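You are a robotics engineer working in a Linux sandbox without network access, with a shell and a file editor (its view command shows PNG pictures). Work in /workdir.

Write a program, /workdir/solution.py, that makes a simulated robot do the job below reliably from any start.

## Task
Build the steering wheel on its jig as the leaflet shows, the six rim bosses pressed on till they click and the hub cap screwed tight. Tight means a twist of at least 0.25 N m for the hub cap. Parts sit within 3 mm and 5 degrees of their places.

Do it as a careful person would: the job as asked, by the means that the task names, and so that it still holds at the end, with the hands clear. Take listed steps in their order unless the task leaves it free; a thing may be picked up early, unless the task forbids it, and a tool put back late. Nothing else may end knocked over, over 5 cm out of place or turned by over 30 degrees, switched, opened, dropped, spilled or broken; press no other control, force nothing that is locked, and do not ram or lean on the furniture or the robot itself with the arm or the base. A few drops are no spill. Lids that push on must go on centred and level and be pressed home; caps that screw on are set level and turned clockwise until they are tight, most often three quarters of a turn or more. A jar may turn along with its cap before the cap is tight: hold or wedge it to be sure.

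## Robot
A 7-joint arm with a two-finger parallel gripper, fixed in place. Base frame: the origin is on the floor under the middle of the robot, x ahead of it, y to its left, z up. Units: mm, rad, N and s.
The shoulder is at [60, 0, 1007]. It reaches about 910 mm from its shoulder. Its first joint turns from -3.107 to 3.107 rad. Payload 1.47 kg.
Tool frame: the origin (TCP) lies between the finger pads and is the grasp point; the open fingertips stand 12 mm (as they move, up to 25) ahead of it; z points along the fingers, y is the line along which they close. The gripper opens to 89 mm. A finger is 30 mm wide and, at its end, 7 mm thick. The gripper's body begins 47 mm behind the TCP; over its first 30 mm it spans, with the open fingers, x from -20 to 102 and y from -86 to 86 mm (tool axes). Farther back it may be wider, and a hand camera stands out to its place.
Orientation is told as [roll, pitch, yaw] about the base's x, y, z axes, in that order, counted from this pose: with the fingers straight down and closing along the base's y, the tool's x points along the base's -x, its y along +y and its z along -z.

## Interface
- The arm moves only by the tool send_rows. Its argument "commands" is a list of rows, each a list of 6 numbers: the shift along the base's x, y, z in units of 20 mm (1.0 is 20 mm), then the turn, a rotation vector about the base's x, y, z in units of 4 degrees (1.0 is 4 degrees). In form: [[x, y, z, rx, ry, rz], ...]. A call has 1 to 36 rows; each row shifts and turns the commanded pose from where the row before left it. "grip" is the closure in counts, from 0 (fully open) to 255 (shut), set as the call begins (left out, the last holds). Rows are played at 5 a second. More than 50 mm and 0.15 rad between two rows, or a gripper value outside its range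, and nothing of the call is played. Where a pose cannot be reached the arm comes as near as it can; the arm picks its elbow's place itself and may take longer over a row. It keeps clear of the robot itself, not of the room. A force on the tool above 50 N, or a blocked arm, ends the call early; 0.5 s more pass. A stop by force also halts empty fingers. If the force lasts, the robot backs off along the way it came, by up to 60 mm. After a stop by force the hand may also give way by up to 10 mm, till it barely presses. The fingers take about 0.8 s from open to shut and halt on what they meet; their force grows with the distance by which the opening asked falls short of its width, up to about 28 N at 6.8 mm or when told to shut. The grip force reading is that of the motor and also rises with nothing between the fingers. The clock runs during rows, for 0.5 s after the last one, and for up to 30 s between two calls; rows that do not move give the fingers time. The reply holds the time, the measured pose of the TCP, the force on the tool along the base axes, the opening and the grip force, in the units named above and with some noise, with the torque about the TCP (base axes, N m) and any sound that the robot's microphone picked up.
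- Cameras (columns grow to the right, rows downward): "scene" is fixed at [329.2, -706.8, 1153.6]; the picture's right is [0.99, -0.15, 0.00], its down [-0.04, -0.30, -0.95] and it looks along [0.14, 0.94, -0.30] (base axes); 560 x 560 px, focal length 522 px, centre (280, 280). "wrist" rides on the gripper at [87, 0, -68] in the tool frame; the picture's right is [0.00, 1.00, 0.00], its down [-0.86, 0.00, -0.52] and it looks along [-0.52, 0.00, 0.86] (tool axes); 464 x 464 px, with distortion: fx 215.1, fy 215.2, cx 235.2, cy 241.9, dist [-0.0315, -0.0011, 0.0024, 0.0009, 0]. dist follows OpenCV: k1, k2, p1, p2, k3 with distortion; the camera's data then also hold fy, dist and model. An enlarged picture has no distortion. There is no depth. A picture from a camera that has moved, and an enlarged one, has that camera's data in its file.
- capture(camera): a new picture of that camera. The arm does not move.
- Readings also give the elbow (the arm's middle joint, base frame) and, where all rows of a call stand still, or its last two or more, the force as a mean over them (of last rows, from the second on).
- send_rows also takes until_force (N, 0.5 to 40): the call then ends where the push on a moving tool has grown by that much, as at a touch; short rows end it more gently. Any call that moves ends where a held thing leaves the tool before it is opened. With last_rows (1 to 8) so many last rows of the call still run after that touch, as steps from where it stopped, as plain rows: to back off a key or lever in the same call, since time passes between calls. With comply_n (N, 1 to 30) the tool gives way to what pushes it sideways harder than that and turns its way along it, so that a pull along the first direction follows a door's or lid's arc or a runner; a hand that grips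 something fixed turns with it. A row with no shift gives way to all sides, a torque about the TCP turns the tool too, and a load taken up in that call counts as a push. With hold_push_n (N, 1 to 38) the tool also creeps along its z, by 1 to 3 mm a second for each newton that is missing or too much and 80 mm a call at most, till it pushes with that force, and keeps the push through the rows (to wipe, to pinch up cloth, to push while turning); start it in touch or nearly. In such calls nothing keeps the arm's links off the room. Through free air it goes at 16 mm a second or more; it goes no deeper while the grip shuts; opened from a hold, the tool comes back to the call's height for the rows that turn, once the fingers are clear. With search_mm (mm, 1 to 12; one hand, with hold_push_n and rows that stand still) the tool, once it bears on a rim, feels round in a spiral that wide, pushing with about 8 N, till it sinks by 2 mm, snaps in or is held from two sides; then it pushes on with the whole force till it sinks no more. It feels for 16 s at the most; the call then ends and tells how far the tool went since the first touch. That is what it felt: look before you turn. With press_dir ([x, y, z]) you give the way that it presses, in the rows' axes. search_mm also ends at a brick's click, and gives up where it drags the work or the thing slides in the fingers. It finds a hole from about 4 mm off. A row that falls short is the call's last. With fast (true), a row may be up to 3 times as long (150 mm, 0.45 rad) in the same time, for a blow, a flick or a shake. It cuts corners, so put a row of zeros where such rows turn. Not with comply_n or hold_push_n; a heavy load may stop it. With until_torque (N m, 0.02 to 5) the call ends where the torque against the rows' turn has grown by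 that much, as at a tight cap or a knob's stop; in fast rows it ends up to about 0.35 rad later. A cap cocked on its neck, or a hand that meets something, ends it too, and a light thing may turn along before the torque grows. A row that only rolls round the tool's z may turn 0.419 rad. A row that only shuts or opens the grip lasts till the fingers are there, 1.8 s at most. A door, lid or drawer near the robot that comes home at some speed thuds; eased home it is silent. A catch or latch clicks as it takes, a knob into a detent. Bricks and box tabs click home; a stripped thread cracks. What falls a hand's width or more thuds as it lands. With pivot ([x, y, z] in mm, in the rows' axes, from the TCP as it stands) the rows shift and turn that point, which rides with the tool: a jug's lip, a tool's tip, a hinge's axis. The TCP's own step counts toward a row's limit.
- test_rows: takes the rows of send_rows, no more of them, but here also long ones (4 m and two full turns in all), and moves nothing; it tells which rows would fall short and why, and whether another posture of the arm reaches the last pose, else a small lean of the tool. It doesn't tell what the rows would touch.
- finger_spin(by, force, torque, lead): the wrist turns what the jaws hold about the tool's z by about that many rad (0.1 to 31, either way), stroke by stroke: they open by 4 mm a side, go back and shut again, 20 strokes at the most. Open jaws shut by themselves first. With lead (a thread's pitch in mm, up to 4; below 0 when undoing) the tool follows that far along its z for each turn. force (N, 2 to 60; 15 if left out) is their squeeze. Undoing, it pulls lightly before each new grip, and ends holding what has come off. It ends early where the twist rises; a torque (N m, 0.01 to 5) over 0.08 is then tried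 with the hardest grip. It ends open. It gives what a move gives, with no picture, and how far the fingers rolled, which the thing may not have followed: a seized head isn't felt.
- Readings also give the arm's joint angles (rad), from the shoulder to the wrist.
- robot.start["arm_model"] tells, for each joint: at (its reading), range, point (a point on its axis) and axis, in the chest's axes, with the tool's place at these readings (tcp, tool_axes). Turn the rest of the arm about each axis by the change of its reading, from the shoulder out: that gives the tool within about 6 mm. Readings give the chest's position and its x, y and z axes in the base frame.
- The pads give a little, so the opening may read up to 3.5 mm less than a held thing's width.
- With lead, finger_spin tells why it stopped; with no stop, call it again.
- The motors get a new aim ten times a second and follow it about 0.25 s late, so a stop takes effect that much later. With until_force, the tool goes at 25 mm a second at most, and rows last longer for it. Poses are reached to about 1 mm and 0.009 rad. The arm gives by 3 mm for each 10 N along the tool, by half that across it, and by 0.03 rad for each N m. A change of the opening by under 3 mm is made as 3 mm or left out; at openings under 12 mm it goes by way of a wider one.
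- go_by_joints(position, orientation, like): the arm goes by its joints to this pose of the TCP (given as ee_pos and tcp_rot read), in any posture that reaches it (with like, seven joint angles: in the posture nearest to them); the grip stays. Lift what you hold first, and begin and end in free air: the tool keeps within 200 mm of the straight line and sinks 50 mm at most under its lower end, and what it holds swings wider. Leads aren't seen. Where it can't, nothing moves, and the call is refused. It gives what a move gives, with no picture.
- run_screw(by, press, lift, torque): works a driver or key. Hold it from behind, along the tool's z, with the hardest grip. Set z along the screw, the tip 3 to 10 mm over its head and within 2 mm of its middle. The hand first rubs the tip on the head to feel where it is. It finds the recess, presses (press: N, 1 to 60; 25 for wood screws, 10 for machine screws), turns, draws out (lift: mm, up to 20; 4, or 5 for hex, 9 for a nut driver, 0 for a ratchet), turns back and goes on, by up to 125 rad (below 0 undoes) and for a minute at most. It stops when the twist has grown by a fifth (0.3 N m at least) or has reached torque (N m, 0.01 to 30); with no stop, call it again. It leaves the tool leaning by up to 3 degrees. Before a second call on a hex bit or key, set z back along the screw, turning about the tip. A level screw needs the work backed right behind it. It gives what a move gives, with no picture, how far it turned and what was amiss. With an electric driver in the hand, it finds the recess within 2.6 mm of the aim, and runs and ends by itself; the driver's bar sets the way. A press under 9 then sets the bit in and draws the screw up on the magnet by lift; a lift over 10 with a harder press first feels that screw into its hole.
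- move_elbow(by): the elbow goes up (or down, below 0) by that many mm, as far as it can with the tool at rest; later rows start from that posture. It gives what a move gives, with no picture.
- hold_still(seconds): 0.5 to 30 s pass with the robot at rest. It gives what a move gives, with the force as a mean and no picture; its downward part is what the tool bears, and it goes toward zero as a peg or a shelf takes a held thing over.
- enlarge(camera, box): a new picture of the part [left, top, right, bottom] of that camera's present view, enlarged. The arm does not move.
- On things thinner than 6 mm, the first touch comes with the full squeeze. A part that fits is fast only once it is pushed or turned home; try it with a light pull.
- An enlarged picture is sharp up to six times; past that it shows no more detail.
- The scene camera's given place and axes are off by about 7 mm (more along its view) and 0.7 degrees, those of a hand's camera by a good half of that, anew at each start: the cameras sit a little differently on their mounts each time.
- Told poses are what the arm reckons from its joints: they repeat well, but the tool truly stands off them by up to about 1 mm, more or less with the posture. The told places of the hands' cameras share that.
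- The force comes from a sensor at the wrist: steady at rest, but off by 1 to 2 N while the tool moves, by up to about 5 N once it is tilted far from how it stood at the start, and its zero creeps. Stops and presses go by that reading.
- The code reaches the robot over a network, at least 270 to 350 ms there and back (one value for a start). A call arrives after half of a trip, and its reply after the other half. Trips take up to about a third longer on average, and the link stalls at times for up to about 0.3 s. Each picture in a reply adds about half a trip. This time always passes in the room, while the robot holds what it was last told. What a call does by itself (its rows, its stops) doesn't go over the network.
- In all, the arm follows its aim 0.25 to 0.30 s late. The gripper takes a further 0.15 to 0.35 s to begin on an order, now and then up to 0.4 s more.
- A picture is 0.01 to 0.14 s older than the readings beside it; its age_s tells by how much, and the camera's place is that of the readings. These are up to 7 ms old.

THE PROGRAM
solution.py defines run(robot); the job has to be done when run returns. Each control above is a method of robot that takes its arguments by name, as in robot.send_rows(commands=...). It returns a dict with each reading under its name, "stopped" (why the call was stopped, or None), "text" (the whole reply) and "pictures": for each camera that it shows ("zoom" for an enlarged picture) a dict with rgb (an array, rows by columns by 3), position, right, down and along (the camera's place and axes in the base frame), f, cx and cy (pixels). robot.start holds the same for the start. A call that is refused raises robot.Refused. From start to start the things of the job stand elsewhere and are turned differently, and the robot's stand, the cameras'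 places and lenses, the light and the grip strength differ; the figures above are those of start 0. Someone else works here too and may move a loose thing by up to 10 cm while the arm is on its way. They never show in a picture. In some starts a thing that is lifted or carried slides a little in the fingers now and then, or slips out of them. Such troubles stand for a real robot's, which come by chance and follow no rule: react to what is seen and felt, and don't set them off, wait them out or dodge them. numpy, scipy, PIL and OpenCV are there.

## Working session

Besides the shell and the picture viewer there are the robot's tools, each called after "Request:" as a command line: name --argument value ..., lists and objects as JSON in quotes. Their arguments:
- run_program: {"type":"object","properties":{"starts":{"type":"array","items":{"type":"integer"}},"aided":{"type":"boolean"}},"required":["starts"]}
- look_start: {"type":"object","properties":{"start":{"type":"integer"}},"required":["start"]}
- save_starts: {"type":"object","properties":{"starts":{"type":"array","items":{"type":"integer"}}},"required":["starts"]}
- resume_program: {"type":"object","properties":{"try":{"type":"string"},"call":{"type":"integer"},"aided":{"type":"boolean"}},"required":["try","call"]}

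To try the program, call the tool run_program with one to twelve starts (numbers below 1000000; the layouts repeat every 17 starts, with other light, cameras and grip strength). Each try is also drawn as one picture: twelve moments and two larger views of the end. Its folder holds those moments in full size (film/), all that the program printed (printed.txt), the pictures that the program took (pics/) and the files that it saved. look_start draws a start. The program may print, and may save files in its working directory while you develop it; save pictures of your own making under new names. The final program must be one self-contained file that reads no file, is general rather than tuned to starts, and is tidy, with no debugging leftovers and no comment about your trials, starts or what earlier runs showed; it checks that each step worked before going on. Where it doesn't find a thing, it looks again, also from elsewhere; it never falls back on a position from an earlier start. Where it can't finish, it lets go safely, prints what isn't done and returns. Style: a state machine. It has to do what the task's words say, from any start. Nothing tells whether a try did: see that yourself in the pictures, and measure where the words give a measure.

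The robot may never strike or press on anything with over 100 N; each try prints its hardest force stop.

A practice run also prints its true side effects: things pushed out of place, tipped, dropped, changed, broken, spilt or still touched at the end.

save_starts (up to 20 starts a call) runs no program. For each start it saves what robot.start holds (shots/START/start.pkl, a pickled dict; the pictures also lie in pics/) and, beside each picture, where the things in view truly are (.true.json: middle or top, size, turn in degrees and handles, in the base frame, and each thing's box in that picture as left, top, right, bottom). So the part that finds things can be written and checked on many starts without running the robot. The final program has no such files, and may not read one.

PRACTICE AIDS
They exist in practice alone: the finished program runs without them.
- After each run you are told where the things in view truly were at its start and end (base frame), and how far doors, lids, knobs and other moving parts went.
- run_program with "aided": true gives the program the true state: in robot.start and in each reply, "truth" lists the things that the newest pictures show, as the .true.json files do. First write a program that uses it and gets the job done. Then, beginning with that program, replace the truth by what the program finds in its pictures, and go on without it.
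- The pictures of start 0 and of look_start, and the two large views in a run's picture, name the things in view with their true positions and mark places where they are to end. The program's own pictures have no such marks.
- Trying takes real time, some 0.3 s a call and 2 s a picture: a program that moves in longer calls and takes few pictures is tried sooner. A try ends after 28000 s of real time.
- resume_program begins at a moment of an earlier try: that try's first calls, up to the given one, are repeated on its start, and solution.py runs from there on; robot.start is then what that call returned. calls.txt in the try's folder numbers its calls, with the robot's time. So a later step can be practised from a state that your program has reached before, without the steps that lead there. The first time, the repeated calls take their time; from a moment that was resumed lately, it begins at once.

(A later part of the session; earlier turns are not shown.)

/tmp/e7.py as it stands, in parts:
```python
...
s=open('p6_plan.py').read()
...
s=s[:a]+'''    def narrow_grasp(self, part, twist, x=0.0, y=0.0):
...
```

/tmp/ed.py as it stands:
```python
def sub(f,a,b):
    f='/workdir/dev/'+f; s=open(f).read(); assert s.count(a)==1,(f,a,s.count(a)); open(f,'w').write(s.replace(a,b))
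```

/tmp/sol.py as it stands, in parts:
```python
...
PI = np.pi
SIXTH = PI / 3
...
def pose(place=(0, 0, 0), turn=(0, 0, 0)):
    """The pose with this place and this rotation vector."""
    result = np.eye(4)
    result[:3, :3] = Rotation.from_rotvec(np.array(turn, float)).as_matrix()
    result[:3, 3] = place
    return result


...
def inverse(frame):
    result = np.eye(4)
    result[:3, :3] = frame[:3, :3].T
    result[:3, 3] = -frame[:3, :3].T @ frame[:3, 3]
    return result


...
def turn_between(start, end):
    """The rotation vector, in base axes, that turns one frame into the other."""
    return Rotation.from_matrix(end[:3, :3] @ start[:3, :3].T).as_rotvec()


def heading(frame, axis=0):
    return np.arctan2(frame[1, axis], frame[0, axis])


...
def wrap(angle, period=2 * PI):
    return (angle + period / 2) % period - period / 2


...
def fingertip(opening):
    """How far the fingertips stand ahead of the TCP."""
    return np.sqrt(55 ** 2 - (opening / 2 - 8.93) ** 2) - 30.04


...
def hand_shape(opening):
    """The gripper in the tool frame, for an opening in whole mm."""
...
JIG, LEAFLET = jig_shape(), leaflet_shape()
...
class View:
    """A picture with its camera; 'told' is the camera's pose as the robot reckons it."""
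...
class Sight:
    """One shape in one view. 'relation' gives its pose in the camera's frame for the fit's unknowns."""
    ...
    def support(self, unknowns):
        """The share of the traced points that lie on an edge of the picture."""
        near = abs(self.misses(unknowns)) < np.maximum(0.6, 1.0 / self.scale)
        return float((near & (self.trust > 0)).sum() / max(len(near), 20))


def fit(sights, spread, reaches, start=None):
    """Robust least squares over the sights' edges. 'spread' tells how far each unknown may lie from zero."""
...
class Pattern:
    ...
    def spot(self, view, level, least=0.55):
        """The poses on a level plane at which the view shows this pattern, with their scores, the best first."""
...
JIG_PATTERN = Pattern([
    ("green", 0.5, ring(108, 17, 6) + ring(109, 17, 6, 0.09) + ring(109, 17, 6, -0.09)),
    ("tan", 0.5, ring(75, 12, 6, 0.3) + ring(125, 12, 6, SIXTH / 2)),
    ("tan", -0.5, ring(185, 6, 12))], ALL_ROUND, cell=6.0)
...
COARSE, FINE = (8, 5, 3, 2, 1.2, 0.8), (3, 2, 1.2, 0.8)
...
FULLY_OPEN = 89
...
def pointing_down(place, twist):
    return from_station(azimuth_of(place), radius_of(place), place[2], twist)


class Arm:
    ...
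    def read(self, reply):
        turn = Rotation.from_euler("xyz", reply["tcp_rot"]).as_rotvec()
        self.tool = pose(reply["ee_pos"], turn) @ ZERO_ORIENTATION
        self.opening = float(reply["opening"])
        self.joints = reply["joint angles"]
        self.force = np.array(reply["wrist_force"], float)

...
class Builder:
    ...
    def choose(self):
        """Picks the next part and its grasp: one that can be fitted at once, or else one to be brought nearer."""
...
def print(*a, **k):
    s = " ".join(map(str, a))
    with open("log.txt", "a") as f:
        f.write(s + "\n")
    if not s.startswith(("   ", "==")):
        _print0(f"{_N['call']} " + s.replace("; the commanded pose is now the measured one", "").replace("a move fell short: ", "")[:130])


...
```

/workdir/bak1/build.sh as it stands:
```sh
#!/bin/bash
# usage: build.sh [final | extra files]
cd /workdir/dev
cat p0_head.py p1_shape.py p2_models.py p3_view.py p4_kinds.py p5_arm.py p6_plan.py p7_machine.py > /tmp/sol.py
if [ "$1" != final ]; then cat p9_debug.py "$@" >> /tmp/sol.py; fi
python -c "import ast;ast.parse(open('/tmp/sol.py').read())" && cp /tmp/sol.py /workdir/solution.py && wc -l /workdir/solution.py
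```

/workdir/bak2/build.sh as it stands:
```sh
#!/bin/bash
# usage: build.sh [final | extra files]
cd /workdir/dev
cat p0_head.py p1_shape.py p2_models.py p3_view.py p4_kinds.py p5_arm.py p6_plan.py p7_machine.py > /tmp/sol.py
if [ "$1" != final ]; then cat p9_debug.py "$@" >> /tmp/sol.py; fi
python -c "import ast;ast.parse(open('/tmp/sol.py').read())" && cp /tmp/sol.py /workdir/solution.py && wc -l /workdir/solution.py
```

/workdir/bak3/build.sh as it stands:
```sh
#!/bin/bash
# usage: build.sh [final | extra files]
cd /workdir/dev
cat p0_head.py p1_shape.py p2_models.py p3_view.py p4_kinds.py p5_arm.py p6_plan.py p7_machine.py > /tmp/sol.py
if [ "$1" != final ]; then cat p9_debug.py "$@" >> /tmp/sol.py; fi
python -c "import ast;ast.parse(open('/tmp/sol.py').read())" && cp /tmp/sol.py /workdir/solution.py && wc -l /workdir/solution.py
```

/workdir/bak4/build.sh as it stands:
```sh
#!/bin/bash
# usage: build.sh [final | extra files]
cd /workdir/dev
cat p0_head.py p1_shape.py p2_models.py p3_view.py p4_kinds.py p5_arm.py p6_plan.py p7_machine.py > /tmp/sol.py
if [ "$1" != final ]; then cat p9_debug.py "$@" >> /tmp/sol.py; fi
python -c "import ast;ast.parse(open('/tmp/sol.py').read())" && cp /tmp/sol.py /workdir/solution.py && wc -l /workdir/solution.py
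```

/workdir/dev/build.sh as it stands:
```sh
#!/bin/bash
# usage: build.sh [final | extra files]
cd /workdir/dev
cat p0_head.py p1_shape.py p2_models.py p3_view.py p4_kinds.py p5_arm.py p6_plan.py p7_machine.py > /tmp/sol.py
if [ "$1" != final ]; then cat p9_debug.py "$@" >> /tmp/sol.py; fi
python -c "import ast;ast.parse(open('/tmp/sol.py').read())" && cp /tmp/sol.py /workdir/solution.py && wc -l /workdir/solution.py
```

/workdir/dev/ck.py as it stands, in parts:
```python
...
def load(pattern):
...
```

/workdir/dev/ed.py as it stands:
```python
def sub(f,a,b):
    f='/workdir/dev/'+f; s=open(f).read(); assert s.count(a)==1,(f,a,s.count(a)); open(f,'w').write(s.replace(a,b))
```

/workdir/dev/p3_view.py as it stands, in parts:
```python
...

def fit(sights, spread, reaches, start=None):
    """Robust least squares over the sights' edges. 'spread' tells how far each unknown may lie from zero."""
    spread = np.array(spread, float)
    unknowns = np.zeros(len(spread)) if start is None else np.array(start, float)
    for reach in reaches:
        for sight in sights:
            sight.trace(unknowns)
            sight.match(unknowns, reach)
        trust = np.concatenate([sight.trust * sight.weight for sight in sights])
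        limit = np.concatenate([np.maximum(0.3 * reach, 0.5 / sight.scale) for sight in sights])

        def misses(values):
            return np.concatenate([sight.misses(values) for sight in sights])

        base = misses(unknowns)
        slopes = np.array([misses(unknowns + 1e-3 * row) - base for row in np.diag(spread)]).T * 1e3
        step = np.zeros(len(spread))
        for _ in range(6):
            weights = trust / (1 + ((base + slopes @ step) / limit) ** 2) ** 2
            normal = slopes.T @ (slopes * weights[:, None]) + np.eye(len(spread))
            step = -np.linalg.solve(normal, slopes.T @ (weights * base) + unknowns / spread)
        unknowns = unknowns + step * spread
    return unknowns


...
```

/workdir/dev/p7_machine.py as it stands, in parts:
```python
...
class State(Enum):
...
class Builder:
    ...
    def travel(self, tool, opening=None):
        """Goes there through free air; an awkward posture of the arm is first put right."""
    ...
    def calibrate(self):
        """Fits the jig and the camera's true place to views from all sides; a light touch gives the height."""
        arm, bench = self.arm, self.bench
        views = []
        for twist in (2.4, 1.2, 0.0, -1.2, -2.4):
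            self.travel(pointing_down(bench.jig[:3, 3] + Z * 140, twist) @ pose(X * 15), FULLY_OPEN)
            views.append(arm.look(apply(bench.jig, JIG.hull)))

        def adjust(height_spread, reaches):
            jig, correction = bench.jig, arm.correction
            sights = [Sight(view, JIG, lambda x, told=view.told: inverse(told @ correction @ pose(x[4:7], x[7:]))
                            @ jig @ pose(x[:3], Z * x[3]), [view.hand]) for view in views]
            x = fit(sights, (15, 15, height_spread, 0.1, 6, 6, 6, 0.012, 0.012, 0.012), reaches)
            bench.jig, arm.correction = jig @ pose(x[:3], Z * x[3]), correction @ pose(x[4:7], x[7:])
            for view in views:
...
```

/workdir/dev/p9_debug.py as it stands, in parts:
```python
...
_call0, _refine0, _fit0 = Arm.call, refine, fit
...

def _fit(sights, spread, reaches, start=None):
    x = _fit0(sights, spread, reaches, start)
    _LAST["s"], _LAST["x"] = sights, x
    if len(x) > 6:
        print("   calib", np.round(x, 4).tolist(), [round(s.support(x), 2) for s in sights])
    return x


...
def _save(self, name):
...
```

View /tmp/m.jpg

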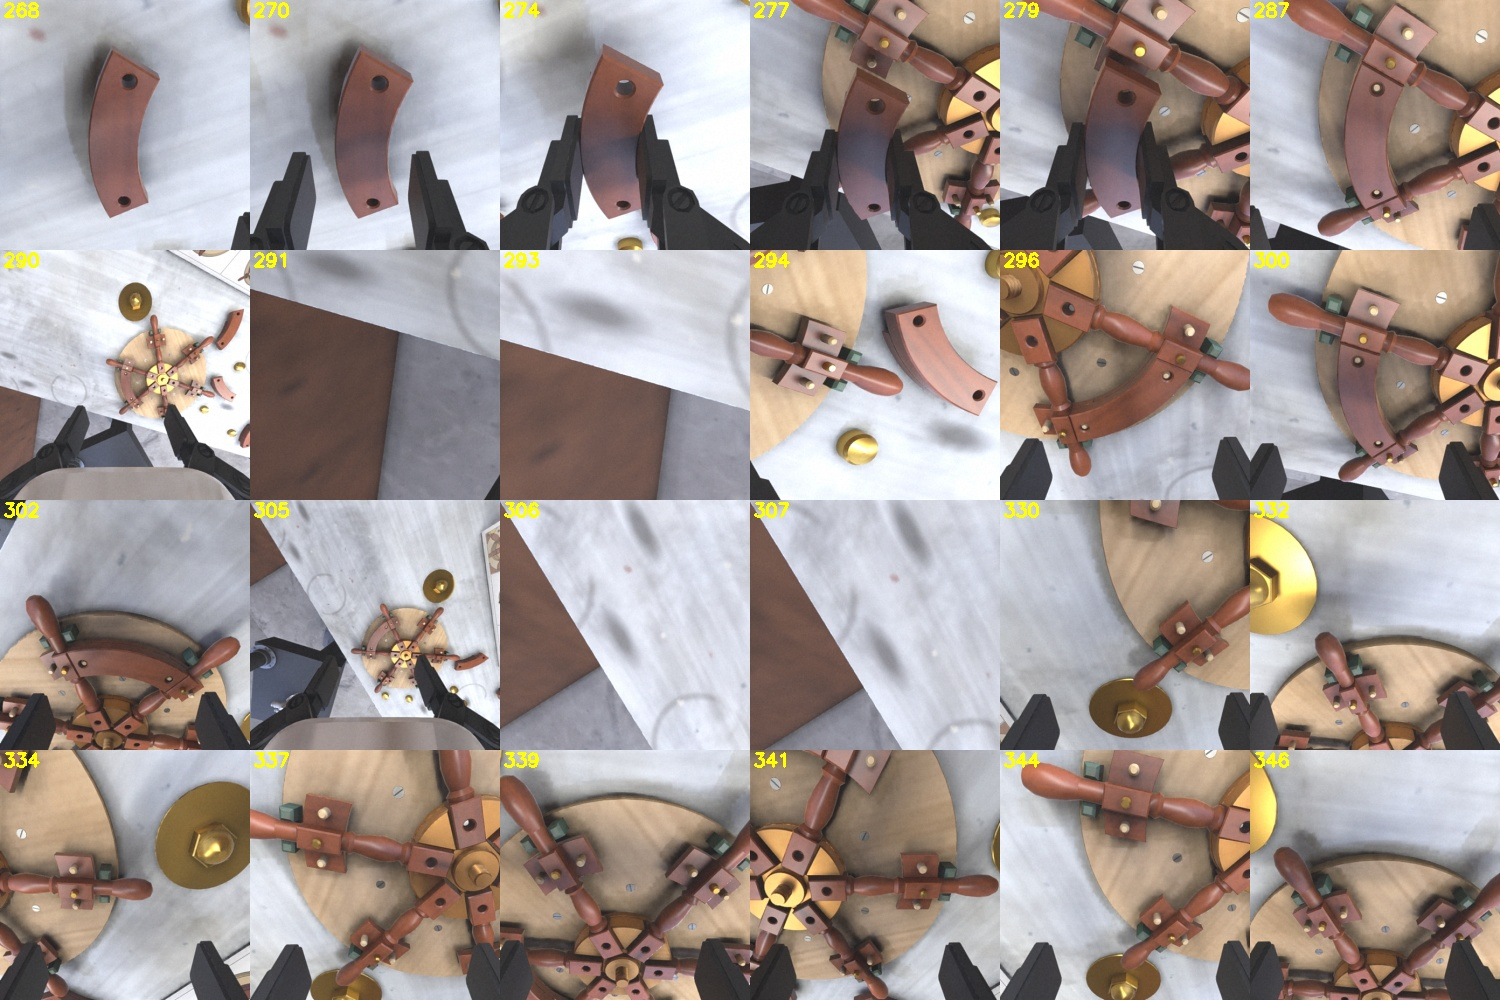

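```bash
cd /workdir/runs; head -24 038_start117/calls.txt | tr '\n' ';'; echo; head -24 039_start117/calls.txt | tr '\n' ';'; echo; grep -v "fit[0-9]" 039_start117/log.txt | head -32 | cut -c1-220; for r in 039_start118 039_start119 039_start120 037_start100 037_start101 037_start102 037_start103 037_start104 037_start105; do grep calib $r/log.txt | tail -1; done
```

```text
1 0.2 s capture;2 4.8 s go_by_joints;3 5.1 s enlarge;4 10.7 s send_rows;5 10.9 s enlarge;6 14.2 s send_rows;7 14.4 s enlarge;8 17.7 s send_rows;9 18.0 s enlarge;10 21.2 s send_rows;11 21.5 s enlarge;12 24.7 s send_rows;13 25.0 s enlarge;14 31.8 s send_rows;15 32.8 s send_rows;16 36.6 s send_rows;17 40.0 s send_rows;18 40.3 s enlarge;19 42.8 s send_rows;20 43.1 s enlarge;21 44.7 s enlarge;22 45.2 s enlarge;23 45.8 s enlarge;24 46.4 s enlarge;
1 0.2 s capture;2 4.8 s go_by_joints;3 5.1 s enlarge;4 10.7 s send_rows;5 11.0 s enlarge;6 14.2 s send_rows;7 14.5 s enlarge;8 17.8 s send_rows;9 18.0 s enlarge;10 21.3 s send_rows;11 21.6 s enlarge;12 24.8 s send_rows;13 25.1 s enlarge;14 32.2 s send_rows;15 33.2 s send_rows;16 36.8 s send_rows;17 40.1 s send_rows;18 40.5 s enlarge;19 43.0 s send_rows;20 43.3 s enlarge;21 44.9 s enlarge;22 45.5 s enlarge;23 46.1 s enlarge;24 46.7 s enlarge;
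== find_jig real 0 
   #2 t5 go_by 0 {} p[ 333.3  291.8 1039.6] F[0.1 0.1 0.1] Mz0.01 op88.8 q[ 0.8 -0.5  0.   2.4  0.   0.9 -0. ] az0.8 
== calibrate real 4 
   #4 t11 send_ 21 {'grip': 1} p[327.4 338.5 880.4] F[0.1 0.1 0.1] Mz0.01 op88.8 q[ 1.1 -0.  -0.2  2.3 -0.   0.8 -2.4] az0.9 
   #6 t14 send_ 11 {'grip': 1} p[334.5 354.  880.4] F[ 0.   0.  -0.1] Mz0.0 op88.8 q[ 1.1  0.  -0.2  2.3  0.   0.8 -1.2] az0.9 
   #8 t18 send_ 11 {'grip': 1} p[351.7 351.7 880.1] F[ 0.   0.2 -0.1] Mz0.01 op88.8 q[ 1.1  0.1 -0.2  2.2  0.   0.9 -0. ] az0.9 
   #10 t21 send_ 11 {'grip': 1} p[356.4 335.4 880.2] F[0.  0.  0.1] Mz0.0 op88.8 q[ 1.   0.  -0.2  2.3  0.   0.8  1.1] az0.8 
   #12 t25 send_ 11 {'grip': 1} p[342.6 325.7 880.1] F[-0.1  0.  -0.1] Mz0.0 op88.8 q[ 1.  -0.  -0.2  2.3 -0.   0.8  2.4] az0.9 
   calib [-0.9825, 6.9214, 0.7204, 0.0176, 1.031, -2.4117, -5.5868, 0.0078, 0.0012, -0.0055] [0.81, 0.87, 0.82, 0.81, 0.78]
   calib [-0.0509, 0.0176, 1.3527, 0.0028, -0.3432, 0.7108, -1.2354, 0.0002, 0.0015, -0.0024] [0.84, 0.89, 0.84, 0.84, 0.81]
   #14 t32 send_ 20 {'grip': 254} p[276.6 273.8 839.2] F[0.  0.1 0. ] Mz0.0 op0.0 q[ 1.2 -0.2 -0.3  2.7 -0.1  0.7  0.1] az0.9 
   #15 t33 send_ 1 {} p[276.6 273.9 803.8] F[-0.1 -0.2 -0.5] Mz0.01 op0.0 q[ 1.2 -0.1 -0.3  2.7 -0.   0.5  0. ] az0.9 
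   #16 t37 send_ 21 {'until_force': 5} p[277.  273.8 776.5] F[-0.3 -0.3  0.8] Mz0.0 op0.0 q[ 1.2  0.  -0.3  2.7  0.   0.4 -0. ] az0.9 stopped in row 14: TOUCH
   calib [-0.0192, -0.0048, 0.0, 0.0027, -0.2709, -0.9213, 1.5498, 0.0, 0.0014, -0.0023] [0.85, 0.89, 0.84, 0.85, 0.81]
   calib [-0.02, -0.0021, 0.0, 0.0027, -0.2899, -0.0096, -0.0019, -0.0, 0.0014, -0.0023] [0.85, 0.89, 0.84, 0.85, 0.81]
   #17 t40 send_ 9 {'grip': 1} p[ 327.7  323.6 1040.6] F[-0.3  0.4 -0.1] Mz-0.04 op88.0 q[ 1.  -0.7 -0.2  2.8 -0.3  0.2  0.2] az0.9 
== survey real 31 
   #19 t43 send_ 6 {'grip': 1} p[ 346.7  347.4 1049.9] F[ 0.   0.  -0.4] Mz0.0 op88.0 q[ 1.2 -0.4 -0.2  2.3 -0.1  0.8  0.1] az0.9 
== survey real 48 
   #38 t57 send_ 7 {'grip': 1} p[ 166.5  437.1 1049.8] F[-0.1  0.2 -0.1] Mz-0.01 op88.0 q[ 1.4 -0.4 -0.1  2.3 -0.   0.8  0. ] az1.3 
== survey real 56 
   #45 t64 send_ 7 {'grip': 1} p[ -33.8  440.  1049.8] F[-0.1  0.3 -0.2] Mz0.0 op88.0 q[ 1.7 -0.4  0.1  2.3  0.1  0.8 -0.1] az1.8 
== survey real 62 
   #49 t71 send_ 16 {'grip': 1} p[ 469.8  187.2 1050.4] F[-0.1  0.  -0.1] Mz0.0 op88.0 q[ 0.9 -0.4 -0.4  2.3 -0.2  0.8  0.2] az0.4 
== survey real 66 
== choose real 66 
== look real 66 spoke at [181.13 400.68 753.27] r419 fetch False lean 0 twist -0.09 open 32 site [68.5  0.   3. ]
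   #53 t77 send_ 12 {'grip': 1} p[191.8 426.2 838.3] F[ 0.1  0.2 -0.2] Mz-0.01 op88.0 q[ 1.3  0.1 -0.1  2.3  0.   0.7  0.1] az1.3 
== grip real 69 
   #55 t80 send_ 3 {'grip': 163} p[189.9 432.1 798.1] F[ 0.1  0.1 -0.1] Mz0.0 op31.6 q[ 1.4  0.2 -0.1  2.3  0.1  0.6  0. ] az1.3 
   #57 t82 send_ 8 {'until_force': 6} p[189.8 432.6 768.4] F[ 0.   0.3 -0.1] Mz-0.01 op31.6 q[ 1.4  0.3 -0.1  2.3  0.1  0.5  0. ] az1.3 
   #58 t84 send_ 1 {'grip': 254} p[189.7 432.5 768.5] F[0.  0.2 0. ] Mz-0.01 op16.8 q[ 1.4  0.3 -0.1  2.3  0.1  0.5  0. ] az1.3 
   calib [-0.0081, -0.004, 0.0, 0.0014, -0.1389, -0.0045, 0.0041, -0.0, 0.0007, -0.0012] [0.79, 0.82, 0.81, 0.78, 0.77]
   calib [-0.0009, 0.0009, -0.0, 0.0002, -0.0192, 0.0031, -0.002, 0.0, 0.0001, -0.0002] [0.81, 0.88, 0.85, 0.83, 0.82]
   calib [-0.0155, -0.0089, -0.0, -0.0034, 0.3162, 0.0014, 0.0002, 0.0, -0.0017, 0.0029] [0.85, 0.88, 0.84, 0.81, 0.79]
   calib [-0.0026, -0.0013, -0.0, -0.0008, 0.081, 0.0058, 0.0016, 0.0, -0.0004, 0.0007] [0.82, 0.86, 0.84, 0.83, 0.8]
   calib [0.0012, -0.0097, -0.0, 0.0031, -0.3404, 0.0138, 0.0029, 0.0, 0.0017, -0.0027] [0.81, 0.85, 0.81, 0.8, 0.77]
   calib [0.0013, -0.0003, -0.0, 0.0008, -0.0898, 0.0006, 0.0013, 0.0, 0.0004, -0.0006] [0.85, 0.86, 0.83, 0.83, 0.81]
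   calib [0.0049, -0.0022, -0.0, 0.0032, -0.3234, 0.0102, 0.0039, 0.0, 0.0017, -0.0027] [0.85, 0.88, 0.87, 0.85, 0.82]
   calib [-0.0041, -0.009, -0.0, 0.0023, -0.2491, 0.0194, 0.0044, 0.0001, 0.0012, -0.002] [0.86, 0.89, 0.83, 0.84, 0.81]
   calib [-0.0112, -0.0002, -0.0, -0.0015, 0.1755, -0.0059, -0.0023, -0.0, -0.0009, 0.0013] [0.87, 0.91, 0.86, 0.86, 0.83]
```

```bash
cd /workdir; cat > solution.py <<'E'
def run(robot):
    print(robot.start["text"][:600])
E
```

```text
(no output)
```

Request:
resume_program --try "038_start117" --call 16

```text
start 117: the program ran to its end; ended at 37 s after 0 calls; force stops 0; side effects: none; picture: runs/040_start117/film.png
truly, at the start (base frame, mm): wheel spoke middle [70.0, 535.0, 753.0], turned -44.0 degrees; wheel spoke middle [180.0, 408.0, 753.0], turned -113.0 degrees; wheel spoke middle [-28.0, 529.0, 753.0], turned 132.0 degrees; wheel spoke middle [299.0, 676.0, 753.0], turned 48.0 degrees; wheel spoke middle [132.0, 661.0, 753.0], turned -156.0 degrees; wheel spoke middle [-54.0, 686.0, 753.0], turned 43.0 degrees; rim segment middle [551.0, 10.0, 750.0], turned 140.0 degrees; rim segment middle [568.0, 386.0, 750.0], turned -46.0 degrees; rim segment middle [750.0, 342.0, 750.0], turned -9.0 degrees; rim segment middle [509.0, 223.0, 750.0], turned -162.0 degrees; rim segment middle [653.0, -95.0, 750.0], turned 58.0 degrees; rim segment middle [673.0, 121.0, 750.0], turned 110.0 degrees; rim boss middle [501.0, 37.0, 746.0], turned -136.0 degrees; rim boss middle [440.0, 173.0, 746.0], turned -2.0 degrees; rim boss middle [350.0, 156.0, 746.0], turned -138.0 degrees; rim boss middle [768.0, 84.0, 746.0], turned -53.0 degrees
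truly, at the end (base frame, mm): wheel spoke middle [70.0, 535.0, 753.0], turned -44.0 degrees; wheel spoke middle [180.0, 408.0, 753.0], turned -113.0 degrees; wheel spoke middle [-28.0, 529.0, 753.0], turned 132.0 degrees; wheel spoke middle [299.0, 676.0, 753.0], turned 48.0 degrees; wheel spoke middle [132.0, 661.0, 753.0], turned -156.0 degrees; wheel spoke middle [-54.0, 686.0, 753.0], turned 43.0 degrees; rim segment middle [551.0, 10.0, 750.0], turned 140.0 degrees; rim segment middle [568.0, 386.0, 750.0], turned -46.0 degrees; rim segment middle [750.0, 342.0, 750.0], turned -9.0 degrees; rim segment middle [509.0, 223.0, 750.0], turned -162.0 degrees; rim segment middle [653.0, -95.0, 750.0], turned 58.0 degrees; rim segment middle [673.0, 121.0, 750.0], turned 110.0 degrees; rim boss middle [501.0, 37.0, 746.0], turned -136.0 degrees; rim boss middle [440.0, 173.0, 746.0], turned -2.0 degrees; rim boss middle [350.0, 156.0, 746.0], turned -138.0 degrees; rim boss middle [768.0, 84.0, 746.0], turned -53.0 degrees
clock: 36.6
ee_pos: [277.2, 273.6, 776.4]
tcp_rot: [-0.001, 0.0, -2.245]
wrist_force: [0.1, 0.0, 0.1]
moment: [0.0, 0.02, 0.0]
opening: 0.0
finger_force: 20.6
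joint angles: [1.218, 0.014, -0.318, 2.684, 0.012, 0.443, -0.007]
elbow: [93.9, 45.1, 1299.1]
joints allow a turn about the tool's z of: [2.967, -2.967]
chest position: [0.0, 0.1, 1007.0]
chest axes: [[1.0, 0.0, 0.0], [0.0, 1.0, 0.0], [0.0, 0.0, 1.0]]
stopped in row 15: the force on the tool changed by as much as was asked; the commanded pose now lies on the row's line, as far along as the tool got
```

```bash
cd /workdir/dev; ./build.sh final; cat > /tmp/r1.py <<'E'
import json,sys,pickle,glob
exec(open('/workdir/solution.py').read())
np.set_printoptions(suppress=True,precision=4,linewidth=200)
def pic(run,n,cam='zoom'):
    d=json.load(open(f'/workdir/runs/{run}/pics/{n:03d}_{cam}.json')); d['rgb']=cv2.imread(f'/workdir/runs/{run}/pics/{n:03d}_{cam}.png')[...,::-1].copy(); return d
MOUNT=pose((87,0,-68)); MOUNT[:3,:3]=Rotation.from_matrix(np.array([[0,1,0],[-0.857,0,-0.515],[-0.515,0,0.857]]).T).as_matrix()
def look(run,n,corr,opening=89):
    v=View(pic(run,n)); v.tool=v.told@inverse(MOUNT); v.camera=v.told@corr; v.hand=(hand_shape(opening),v.tool,1.5); return v
def calib(run,touchz,verbose=True):
    ns=sorted(int(f.split('/')[-1].split('_')[0]) for f in glob.glob(f'/workdir/runs/{run}/pics/*_zoom.png'))
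    S={'corr':np.eye(4)}
    S['jig']=JIG_PATTERN.spot(look(run,ns[0],S['corr']),740,0.7)[0][1]
    views=[look(run,n,S['corr']) for n in ns[1:6]]
    def adjust(hs,reaches):
        jig,correction=S['jig'],S['corr']
        sights=[Sight(view,JIG,lambda x,told=view.told: inverse(told@correction@pose(x[4:7],x[7:]))@jig@pose(x[:3],Z*x[3]),[view.hand]) for view in views]
        x=fit(sights,(15,15,hs,0.1,6,6,6,0.012,0.012,0.012),reaches)
        S['jig'],S['corr']=jig@pose(x[:3],Z*x[3]),correction@pose(x[4:7],x[7:])
        for view in views: view.camera=view.told@S['corr']
        if verbose: print(S['jig'][:3,3],'%.2f'%np.degrees(wrap(heading(S['jig']),SIXTH)),S['corr'][:3,3],turn_between(np.eye(4),S['corr']),[round(s.support(x),2) for s in sights])
    adjust(10,(14,10,7,5,3)); adjust(10,FINE)
    S['jig'][2,3]=touchz-fingertip(0)-12
    adjust(1e-3,COARSE); adjust(1e-3,FINE)
    return S
if __name__=='__main__':
    for run in ('038_start117','039_start117'):
        S=calib(run,776.4)
E
python /tmp/r1.py
```

```text
1957 /workdir/solution.py
[346.0272 345.9653 743.7319] 16.09 [ 0.8352 -0.826  -8.1592] [ 0.0078  0.002  -0.0065] [0.8, 0.88, 0.81, 0.82, 0.78]
[345.9941 346.0243 745.49  ] 16.29 [ 0.422   0.1535 -9.7362] [ 0.0082  0.004  -0.0096] [0.84, 0.9, 0.84, 0.84, 0.81]
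[345.9722 346.0314 740.1698] 16.50 [ 0.0606 -2.5936 -5.1874] [ 0.0082  0.0058 -0.0126] [0.84, 0.9, 0.84, 0.84, 0.81]
[345.9507 346.0532 740.1698] 16.71 [-0.3305 -2.6089 -5.1899] [ 0.0082  0.0077 -0.0158] [0.84, 0.9, 0.84, 0.84, 0.81]
[346.0358 345.9283 740.7575] 16.02 [ 1.0234 -2.3919 -5.6175] [ 0.0078  0.0012 -0.0056] [0.81, 0.87, 0.82, 0.82, 0.78]
[346.0109 345.9765 742.1318] 16.18 [ 0.6755 -1.6589 -6.8655] [ 0.008   0.0028 -0.0079] [0.84, 0.89, 0.84, 0.85, 0.81]
[345.9941 345.9868 740.1698] 16.33 [ 0.404  -2.6734 -5.1878] [ 0.008   0.0042 -0.0103] [0.84, 0.89, 0.84, 0.85, 0.81]
[345.978  345.9992 740.1698] 16.49 [ 0.1083 -2.679  -5.1878] [ 0.0079  0.0056 -0.0126] [0.85, 0.89, 0.84, 0.85, 0.81]
```

```bash
cd /workdir/dev; ./build.sh >/dev/null; cat ck.py; cat > /tmp/r2.py <<'E'
exec(open('/workdir/dev/ck.py').read())
import glob,sys
np.set_printoptions(suppress=True,precision=2,linewidth=200)
for d in sorted(sum((glob.glob('/workdir/runs/'+p+'*') for p in sys.argv[1:]),[])):
    f=sorted(glob.glob(d+'/ck*choose.pk'))
    if f:
        b=load(f[0].split('runs/')[1]); j=b.bench.jig
        print(d[14:],j[:3,3],'yaw err %.2f'%np.degrees(wrap(heading(j),PI/12)),b.arm.correction[:3,3],np.degrees(turn_between(np.eye(4),b.arm.correction)))
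E
python /tmp/r2.py 029 037 039
```

```text
import sys, glob, os
os.chdir('/tmp')
exec(open('/workdir/solution.py').read())
def load(pattern):
    f = sorted(glob.glob('/workdir/runs/' + pattern))[-1]
    import gzip
    _LAST["robot"] = None
    d = _U(gzip.open(f)).load()
    if not isinstance(d[0], dict):
        for v in d[1]:
            v.smooth = cv2.GaussianBlur(v.rgb.astype(np.float32), (0, 0), 0.9)
        return d
    b = Builder.__new__(Builder); b.__dict__.update(d[0]); return b
print = _print0
029_start40 [439.19   0.41 740.07] yaw err -0.98 [ 1.35 -1.1   4.3 ] [-0.05 -0.17  0.63]
029_start41 [ 438.8  -100.14  739.87] yaw err 0.39 [-2.34  0.89 -2.2 ] [-0.41  0.32 -0.72]
029_start42 [346.45 345.79 739.97] yaw err -0.16 [ 2.42 -0.82 -8.58] [-0.09 -0.24  0.17]
029_start43 [383.19 311.19 740.87] yaw err 0.34 [ 0.13 -0.88 -9.15] [ 0.01  0.46 -0.11]
029_start44 [440.81 150.22 739.87] yaw err -0.94 [ 2.4  -1.63 -0.93] [ 0.23 -0.72  0.49]
029_start45 [346.52 346.67 739.97] yaw err 0.26 [-1.12  3.73 -6.45] [ 0.06  0.2  -0.34]
037_start100 [346.76 347.49 740.07] yaw err -0.40 [ 1.73 -1.32  2.73] [ 0.17 -0.11  0.17]
037_start101 [440.78   0.13 740.27] yaw err 1.22 [-2.44 -1.16 -2.04] [ 0.24  0.36 -0.9 ]
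037_start102 [346.64 345.72 740.17] yaw err 0.21 [ 1.77 -0.11  2.66] [-0.41 -0.02 -0.3 ]
037_start103 [439.43  49.84 739.77] yaw err 1.05 [-2.75  0.71  0.66] [ 0.    0.66 -0.79]
037_start104 [440.52   1.29 740.47] yaw err 0.58 [-3.62  1.44 -7.47] [-0.03  0.32 -0.6 ]
037_start105 [382.01 310.75 740.17] yaw err -0.57 [-0.51 -4.23  6.72] [-0.03 -0.5   0.25]
037_start106 [440.12 150.88 740.07] yaw err 0.68 [-4.79 -0.11  2.59] [-0.33 -0.09 -0.21]
037_start107 [381.95 310.12 739.37] yaw err 0.31 [-1.96 -4.11 -4.96] [0.18 0.09 0.07]
039_start117 [345.98 346.   740.27] yaw err 1.48 [ 0.13 -2.63 -5.27] [ 0.45  0.32 -0.71]
039_start118 [439.87   0.41 740.17] yaw err 0.08 [-1.42  2.72 10.38] [ 0.05  0.02 -0.42]
039_start119 [347.7  346.95 740.17] yaw err 0.34 [ 1.66  0.05 -9.3 ] [-0.03 -0.04 -0.23]
039_start120 [439.49  50.59 740.27] yaw err -1.09 [-0.52  3.21  6.77] [-0.49 -0.74  0.8 ]
```

```bash
cd /workdir/dev; python - <<'E'
from ed import sub
sub('p7_machine.py','''        for twist in (2.4, 1.2, 0.0, -1.2, -2.4):
            self.travel(pointing_down(bench.jig[:3, 3] + Z * 140, twist) @ pose(X * 15), FULLY_OPEN)
''','''        for twist, aside in zip((2.4, 1.2, 0.0, 0.0, -1.2, -2.4), (80, -80) * 3):
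            self.travel(pointing_down(bench.jig[:3, 3] + Z * 140, twist) @ pose((15, aside, 0)), FULLY_OPEN)
''')
sub('p7_machine.py','''        """Fits the jig and the camera's true place to views from all sides; a light touch gives the height."""''','''        """Fits the jig and the camera's true place to views from all sides; a light touch gives the height.

        The views are off the jig's middle, to the left and right, which tells a turn of the camera from one of the jig.
        """''')
sub('p3_view.py','''def fit(sights, spread, reaches, start=None):''','''def fit(sights, spread, reaches):''')
sub('p3_view.py','''    unknowns = np.zeros(len(spread)) if start is None else np.array(start, float)''','''    unknowns = np.zeros(len(spread))''')
sub('p9_debug.py','''def _fit(sights, spread, reaches, start=None):
    x = _fit0(sights, spread, reaches, start)''','''def _fit(sights, spread, reaches):
    x = _fit0(sights, spread, reaches)''')
E
cat > /tmp/x_cal.py <<'E'


def _survey(self):
    j = self.bench.jig
    print(f"CAL {j[:3,3]} yaw err {np.degrees(wrap(heading(j), PI / 12)):.2f} {self.arm.correction[:3,3]} {np.degrees(turn_between(np.eye(4), self.arm.correction))}")
    _save(self, "choose")
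    return State.DONE
Builder.survey = _survey
Builder.report = lambda self: None
E
./build.sh /tmp/x_cal.py
```

```text
2157 /workdir/solution.py
```

Request:
run_program --starts '[117,101,103,120,40,44]'

```text
start 117: the program ran to its end; ended at 42 s after 20 calls; force stops 0; side effects: none; picture: runs/041_start117/film.png
truly, at the start (base frame, mm): wheel spoke middle [70.0, 535.0, 753.0], turned -44.0 degrees; wheel spoke middle [180.0, 408.0, 753.0], turned -113.0 degrees; wheel spoke middle [-28.0, 529.0, 753.0], turned 132.0 degrees; wheel spoke middle [299.0, 676.0, 753.0], turned 48.0 degrees; wheel spoke middle [132.0, 661.0, 753.0], turned -156.0 degrees; wheel spoke middle [-54.0, 686.0, 753.0], turned 43.0 degrees; rim segment middle [551.0, 10.0, 750.0], turned 140.0 degrees; rim segment middle [568.0, 386.0, 750.0], turned -46.0 degrees; rim segment middle [750.0, 342.0, 750.0], turned -9.0 degrees; rim segment middle [509.0, 223.0, 750.0], turned -162.0 degrees; rim segment middle [653.0, -95.0, 750.0], turned 58.0 degrees; rim segment middle [673.0, 121.0, 750.0], turned 110.0 degrees; rim boss middle [501.0, 37.0, 746.0], turned -136.0 degrees; rim boss middle [440.0, 173.0, 746.0], turned -2.0 degrees; rim boss middle [350.0, 156.0, 746.0], turned -138.0 degrees; rim boss middle [768.0, 84.0, 746.0], turned -53.0 degrees
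truly, at the end (base frame, mm): wheel spoke middle [70.0, 535.0, 753.0], turned -44.0 degrees; wheel spoke middle [180.0, 408.0, 753.0], turned -113.0 degrees; wheel spoke middle [-28.0, 529.0, 753.0], turned 132.0 degrees; wheel spoke middle [299.0, 676.0, 753.0], turned 48.0 degrees; wheel spoke middle [132.0, 661.0, 753.0], turned -156.0 degrees; wheel spoke middle [-54.0, 686.0, 753.0], turned 43.0 degrees; rim segment middle [551.0, 10.0, 750.0], turned 140.0 degrees; rim segment middle [568.0, 386.0, 750.0], turned -46.0 degrees; rim segment middle [750.0, 342.0, 750.0], turned -9.0 degrees; rim segment middle [509.0, 223.0, 750.0], turned -162.0 degrees; rim segment middle [653.0, -95.0, 750.0], turned 58.0 degrees; rim segment middle [673.0, 121.0, 750.0], turned 110.0 degrees; rim boss middle [501.0, 37.0, 746.0], turned -136.0 degrees; rim boss middle [440.0, 173.0, 746.0], turned -2.0 degrees; rim boss middle [350.0, 156.0, 746.0], turned -138.0 degrees; rim boss middle [768.0, 84.0, 746.0], turned -53.0 degrees
20 CAL [346.1  345.86 740.17] yaw err 0.03 [ 2.77 -2.62 -5.13] [ 0.46 -0.43  0.53]

start 101: the program ran to its end; ended at 43 s after 20 calls; force stops 0; side effects: none; picture: runs/041_start101/film.png
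truly, at the start (base frame, mm): wheel spoke middle [327.0, 218.0, 753.0], turned -80.0 degrees; wheel spoke middle [384.0, 347.0, 753.0], turned -177.0 degrees; wheel spoke middle [378.0, 506.0, 753.0], turned 140.0 degrees; wheel spoke middle [541.0, 261.0, 753.0], turned -178.0 degrees; wheel spoke middle [654.0, 341.0, 753.0], turned 171.0 degrees; wheel spoke middle [548.0, 458.0, 753.0], turned -159.0 degrees; rim segment middle [352.0, -233.0, 750.0], turned -85.0 degrees; rim segment middle [601.0, -339.0, 750.0], turned -63.0 degrees; rim segment middle [372.0, -366.0, 750.0], turned 22.0 degrees; rim segment middle [543.0, -488.0, 750.0], turned -3.0 degrees; rim segment middle [461.0, -283.0, 750.0], turned 169.0 degrees; rim segment middle [565.0, -223.0, 750.0], turned -150.0 degrees; rim boss middle [287.0, -161.0, 746.0], turned 63.0 degrees; rim boss middle [312.0, -453.0, 746.0], turned -174.0 degrees; rim boss middle [354.0, -153.0, 746.0], turned -163.0 degrees; rim boss middle [369.0, -489.0, 746.0], turned -75.0 degrees
truly, at the end (base frame, mm): wheel spoke middle [327.0, 218.0, 753.0], turned -80.0 degrees; wheel spoke middle [384.0, 347.0, 753.0], turned -177.0 degrees; wheel spoke middle [378.0, 506.0, 753.0], turned 140.0 degrees; wheel spoke middle [541.0, 261.0, 753.0], turned -178.0 degrees; wheel spoke middle [654.0, 341.0, 753.0], turned 171.0 degrees; wheel spoke middle [548.0, 458.0, 753.0], turned -159.0 degrees; rim segment middle [352.0, -233.0, 750.0], turned -85.0 degrees; rim segment middle [601.0, -339.0, 750.0], turned -63.0 degrees; rim segment middle [372.0, -366.0, 750.0], turned 22.0 degrees; rim segment middle [543.0, -488.0, 750.0], turned -3.0 degrees; rim segment middle [461.0, -283.0, 750.0], turned 169.0 degrees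; rim segment middle [565.0, -223.0, 750.0], turned -150.0 degrees; rim boss middle [287.0, -161.0, 746.0], turned 63.0 degrees; rim boss middle [312.0, -453.0, 746.0], turned -174.0 degrees; rim boss middle [354.0, -153.0, 746.0], turned -163.0 degrees; rim boss middle [369.0, -489.0, 746.0], turned -75.0 degrees
20 CAL [440.72   0.2  740.37] yaw err 0.09 [-0.19 -1.03 -2.31] [ 0.24 -0.27  0.06]

start 103: the program ran to its end; ended at 119 s after 55 calls; force stops 0; side effects: none; picture: runs/041_start103/film.png
truly, at the start (base frame, mm): wheel spoke middle [345.0, 309.0, 753.0], turned -179.0 degrees; wheel spoke middle [369.0, 403.0, 753.0], turned -169.0 degrees; wheel spoke middle [370.0, 574.0, 753.0], turned -59.0 degrees; wheel spoke middle [690.0, 367.0, 753.0], turned -77.0 degrees; wheel spoke middle [298.0, 184.0, 753.0], turned 55.0 degrees; wheel spoke middle [513.0, 591.0, 753.0], turned -97.0 degrees; rim segment middle [405.0, -507.0, 750.0], turned 167.0 degrees; rim segment middle [318.0, -309.0, 750.0], turned 2.0 degrees; rim segment middle [456.0, -276.0, 750.0], turned 128.0 degrees; rim segment middle [472.0, -173.0, 750.0], turned -97.0 degrees; rim segment middle [317.0, -184.0, 750.0], turned 102.0 degrees; rim segment middle [664.0, -267.0, 750.0], turned -113.0 degrees; rim boss middle [499.0, -373.0, 746.0], turned 163.0 degrees; rim boss middle [325.0, -83.0, 746.0], turned 55.0 degrees; rim boss middle [564.0, -244.0, 746.0], turned 164.0 degrees; rim boss middle [371.0, -331.0, 746.0], turned 81.0 degrees
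truly, at the end (base frame, mm): wheel spoke middle [345.0, 309.0, 753.0], turned -179.0 degrees; wheel spoke middle [369.0, 403.0, 753.0], turned -169.0 degrees; wheel spoke middle [370.0, 574.0, 753.0], turned -59.0 degrees; wheel spoke middle [690.0, 367.0, 753.0], turned -77.0 degrees; wheel spoke middle [298.0, 184.0, 753.0], turned 55.0 degrees; wheel spoke middle [513.0, 591.0, 753.0], turned -97.0 degrees; rim segment middle [405.0, -507.0, 750.0], turned 167.0 degrees; rim segment middle [318.0, -309.0, 750.0], turned 2.0 degrees; rim segment middle [456.0, -276.0, 750.0], turned 128.0 degrees; rim segment middle [472.0, -173.0, 750.0], turned -97.0 degrees; rim segment middle [317.0, -184.0, 750.0], turned 102.0 degrees; rim segment middle [664.0, -267.0, 750.0], turned -113.0 degrees; rim boss middle [499.0, -373.0, 746.0], turned 163.0 degrees; rim boss middle [325.0, -83.0, 746.0], turned 55.0 degrees; rim boss middle [564.0, -244.0, 746.0], turned 164.0 degrees; rim boss middle [371.0, -331.0, 746.0], turned 81.0 degrees
18 CALIBRATE: the jig's height doesn't match its pictures
34 CALIBRATE: the jig doesn't match its pictures
55 CAL [439.46  49.85 739.87] yaw err 0.08 [-0.97  0.77  0.55] [0.04 0.14 0.04]

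start 120: the program ran to its end; ended at 43 s after 20 calls; force stops 0; side effects: none; picture: runs/041_start120/film.png
truly, at the start (base frame, mm): wheel spoke middle [345.0, 309.0, 753.0], turned -178.0 degrees; wheel spoke middle [369.0, 403.0, 753.0], turned -169.0 degrees; wheel spoke middle [370.0, 574.0, 753.0], turned -59.0 degrees; wheel spoke middle [690.0, 367.0, 753.0], turned -77.0 degrees; wheel spoke middle [298.0, 184.0, 753.0], turned 55.0 degrees; wheel spoke middle [512.0, 591.0, 753.0], turned -97.0 degrees; rim segment middle [405.0, -506.0, 750.0], turned 167.0 degrees; rim segment middle [318.0, -309.0, 750.0], turned 2.0 degrees; rim segment middle [456.0, -276.0, 750.0], turned 128.0 degrees; rim segment middle [472.0, -173.0, 750.0], turned -97.0 degrees; rim segment middle [317.0, -184.0, 750.0], turned 102.0 degrees; rim segment middle [664.0, -267.0, 750.0], turned -113.0 degrees; rim boss middle [499.0, -373.0, 746.0], turned 163.0 degrees; rim boss middle [325.0, -83.0, 746.0], turned 55.0 degrees; rim boss middle [564.0, -244.0, 746.0], turned 164.0 degrees; rim boss middle [371.0, -331.0, 746.0], turned 81.0 degrees
truly, at the end (base frame, mm): wheel spoke middle [345.0, 309.0, 753.0], turned -178.0 degrees; wheel spoke middle [369.0, 403.0, 753.0], turned -169.0 degrees; wheel spoke middle [370.0, 574.0, 753.0], turned -59.0 degrees; wheel spoke middle [690.0, 367.0, 753.0], turned -77.0 degrees; wheel spoke middle [298.0, 184.0, 753.0], turned 55.0 degrees; wheel spoke middle [512.0, 591.0, 753.0], turned -97.0 degrees; rim segment middle [405.0, -506.0, 750.0], turned 167.0 degrees; rim segment middle [318.0, -309.0, 750.0], turned 2.0 degrees; rim segment middle [456.0, -276.0, 750.0], turned 128.0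 degrees; rim segment middle [472.0, -173.0, 750.0], turned -97.0 degrees; rim segment middle [317.0, -184.0, 750.0], turned 102.0 degrees; rim segment middle [664.0, -267.0, 750.0], turned -113.0 degrees; rim boss middle [499.0, -373.0, 746.0], turned 163.0 degrees; rim boss middle [325.0, -83.0, 746.0], turned 55.0 degrees; rim boss middle [564.0, -244.0, 746.0], turned 164.0 degrees; rim boss middle [371.0, -331.0, 746.0], turned 81.0 degrees
20 CAL [439.42  50.43 740.27] yaw err 0.06 [-2.45  3.15  6.94] [-0.52 -0.15 -0.17]

start 40: the program ran to its end; ended at 43 s after 20 calls; force stops 0; side effects: none; picture: runs/041_start40/film.png
truly, at the start (base frame, mm): wheel spoke middle [359.0, 253.0, 753.0], turned -179.0 degrees; wheel spoke middle [458.0, 530.0, 753.0], turned 4.0 degrees; wheel spoke middle [347.0, 393.0, 753.0], turned 58.0 degrees; wheel spoke middle [621.0, 247.0, 753.0], turned 172.0 degrees; wheel spoke middle [346.0, 181.0, 753.0], turned -176.0 degrees; wheel spoke middle [603.0, 400.0, 753.0], turned -39.0 degrees; rim segment middle [361.0, -194.0, 750.0], turned -128.0 degrees; rim segment middle [351.0, -334.0, 750.0], turned 150.0 degrees; rim segment middle [552.0, -520.0, 750.0], turned -29.0 degrees; rim segment middle [490.0, -209.0, 750.0], turned 78.0 degrees; rim segment middle [636.0, -18.0, 750.0], turned -5.0 degrees; rim segment middle [559.0, -377.0, 750.0], turned -98.0 degrees; rim boss middle [445.0, -390.0, 746.0], turned 80.0 degrees; rim boss middle [477.0, -306.0, 746.0], turned 154.0 degrees; rim boss middle [645.0, -225.0, 746.0], turned 31.0 degrees; rim boss middle [699.0, -515.0, 746.0], turned 0.0 degrees
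truly, at the end (base frame, mm): wheel spoke middle [359.0, 253.0, 753.0], turned -179.0 degrees; wheel spoke middle [458.0, 530.0, 753.0], turned 4.0 degrees; wheel spoke middle [347.0, 393.0, 753.0], turned 58.0 degrees; wheel spoke middle [621.0, 247.0, 753.0], turned 172.0 degrees; wheel spoke middle [346.0, 181.0, 753.0], turned -176.0 degrees; wheel spoke middle [603.0, 400.0, 753.0], turned -39.0 degrees; rim segment middle [361.0, -194.0, 750.0], turned -128.0 degrees; rim segment middle [351.0, -334.0, 750.0], turned 150.0 degrees; rim segment middle [552.0, -520.0, 750.0], turned -29.0 degrees; rim segment middle [490.0, -209.0, 750.0], turned 78.0 degrees; rim segment middle [636.0, -18.0, 750.0], turned -5.0 degrees; rim segment middle [559.0, -377.0, 750.0], turned -98.0 degrees; rim boss middle [445.0, -390.0, 746.0], turned 80.0 degrees; rim boss middle [477.0, -306.0, 746.0], turned 154.0 degrees; rim boss middle [645.0, -225.0, 746.0], turned 31.0 degrees; rim boss middle [699.0, -515.0, 746.0], turned 0.0 degrees
20 CAL [439.23   0.36 739.87] yaw err 0.04 [-0.39 -1.31  4.56] [-0.07  0.37 -0.24]

start 44: the program ran to its end; ended at 43 s after 20 calls; force stops 0; side effects: none; picture: runs/041_start44/film.png
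truly, at the start (base frame, mm): wheel spoke middle [329.0, 333.0, 753.0], turned -111.0 degrees; wheel spoke middle [374.0, 472.0, 753.0], turned -167.0 degrees; wheel spoke middle [416.0, 665.0, 753.0], turned 83.0 degrees; wheel spoke middle [612.0, 412.0, 753.0], turned -173.0 degrees; wheel spoke middle [580.0, 500.0, 753.0], turned -179.0 degrees; wheel spoke middle [597.0, 609.0, 753.0], turned 160.0 degrees; rim segment middle [328.0, -40.0, 750.0], turned 4.0 degrees; rim segment middle [590.0, -201.0, 750.0], turned 163.0 degrees; rim segment middle [765.0, -193.0, 750.0], turned -161.0 degrees; rim segment middle [582.0, -85.0, 750.0], turned 116.0 degrees; rim segment middle [334.0, -224.0, 750.0], turned -121.0 degrees; rim segment middle [474.0, -366.0, 750.0], turned 138.0 degrees; rim boss middle [331.0, -342.0, 746.0], turned -25.0 degrees; rim boss middle [480.0, -142.0, 746.0], turned 42.0 degrees; rim boss middle [679.0, -126.0, 746.0], turned -7.0 degrees; rim boss middle [520.0, -230.0, 746.0], turned -118.0 degrees
truly, at the end (base frame, mm): wheel spoke middle [329.0, 333.0, 753.0], turned -111.0 degrees; wheel spoke middle [374.0, 472.0, 753.0], turned -167.0 degrees; wheel spoke middle [416.0, 665.0, 753.0], turned 83.0 degrees; wheel spoke middle [612.0, 412.0, 753.0], turned -173.0 degrees; wheel spoke middle [580.0, 500.0, 753.0], turned -179.0 degrees; wheel spoke middle [597.0, 609.0, 753.0], turned 160.0 degrees; rim segment middle [328.0, -40.0, 750.0], turned 4.0 degrees; rim segment middle [590.0, -201.0, 750.0], turned 163.0 degrees; rim segment middle [765.0, -193.0, 750.0], turned -161.0 degrees; rim segment middle [582.0, -85.0, 750.0], turned 116.0 degrees; rim segment middle [334.0, -224.0, 750.0], turned -121.0 degrees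; rim segment middle [474.0, -366.0, 750.0], turned 138.0 degrees; rim boss middle [331.0, -342.0, 746.0], turned -25.0 degrees; rim boss middle [480.0, -142.0, 746.0], turned 42.0 degrees; rim boss middle [679.0, -126.0, 746.0], turned -7.0 degrees; rim boss middle [520.0, -230.0, 746.0], turned -118.0 degrees
20 CAL [440.81 150.32 740.27] yaw err 0.03 [ 0.74 -1.49 -1.25] [ 0.22 -0.24 -0.33]
```

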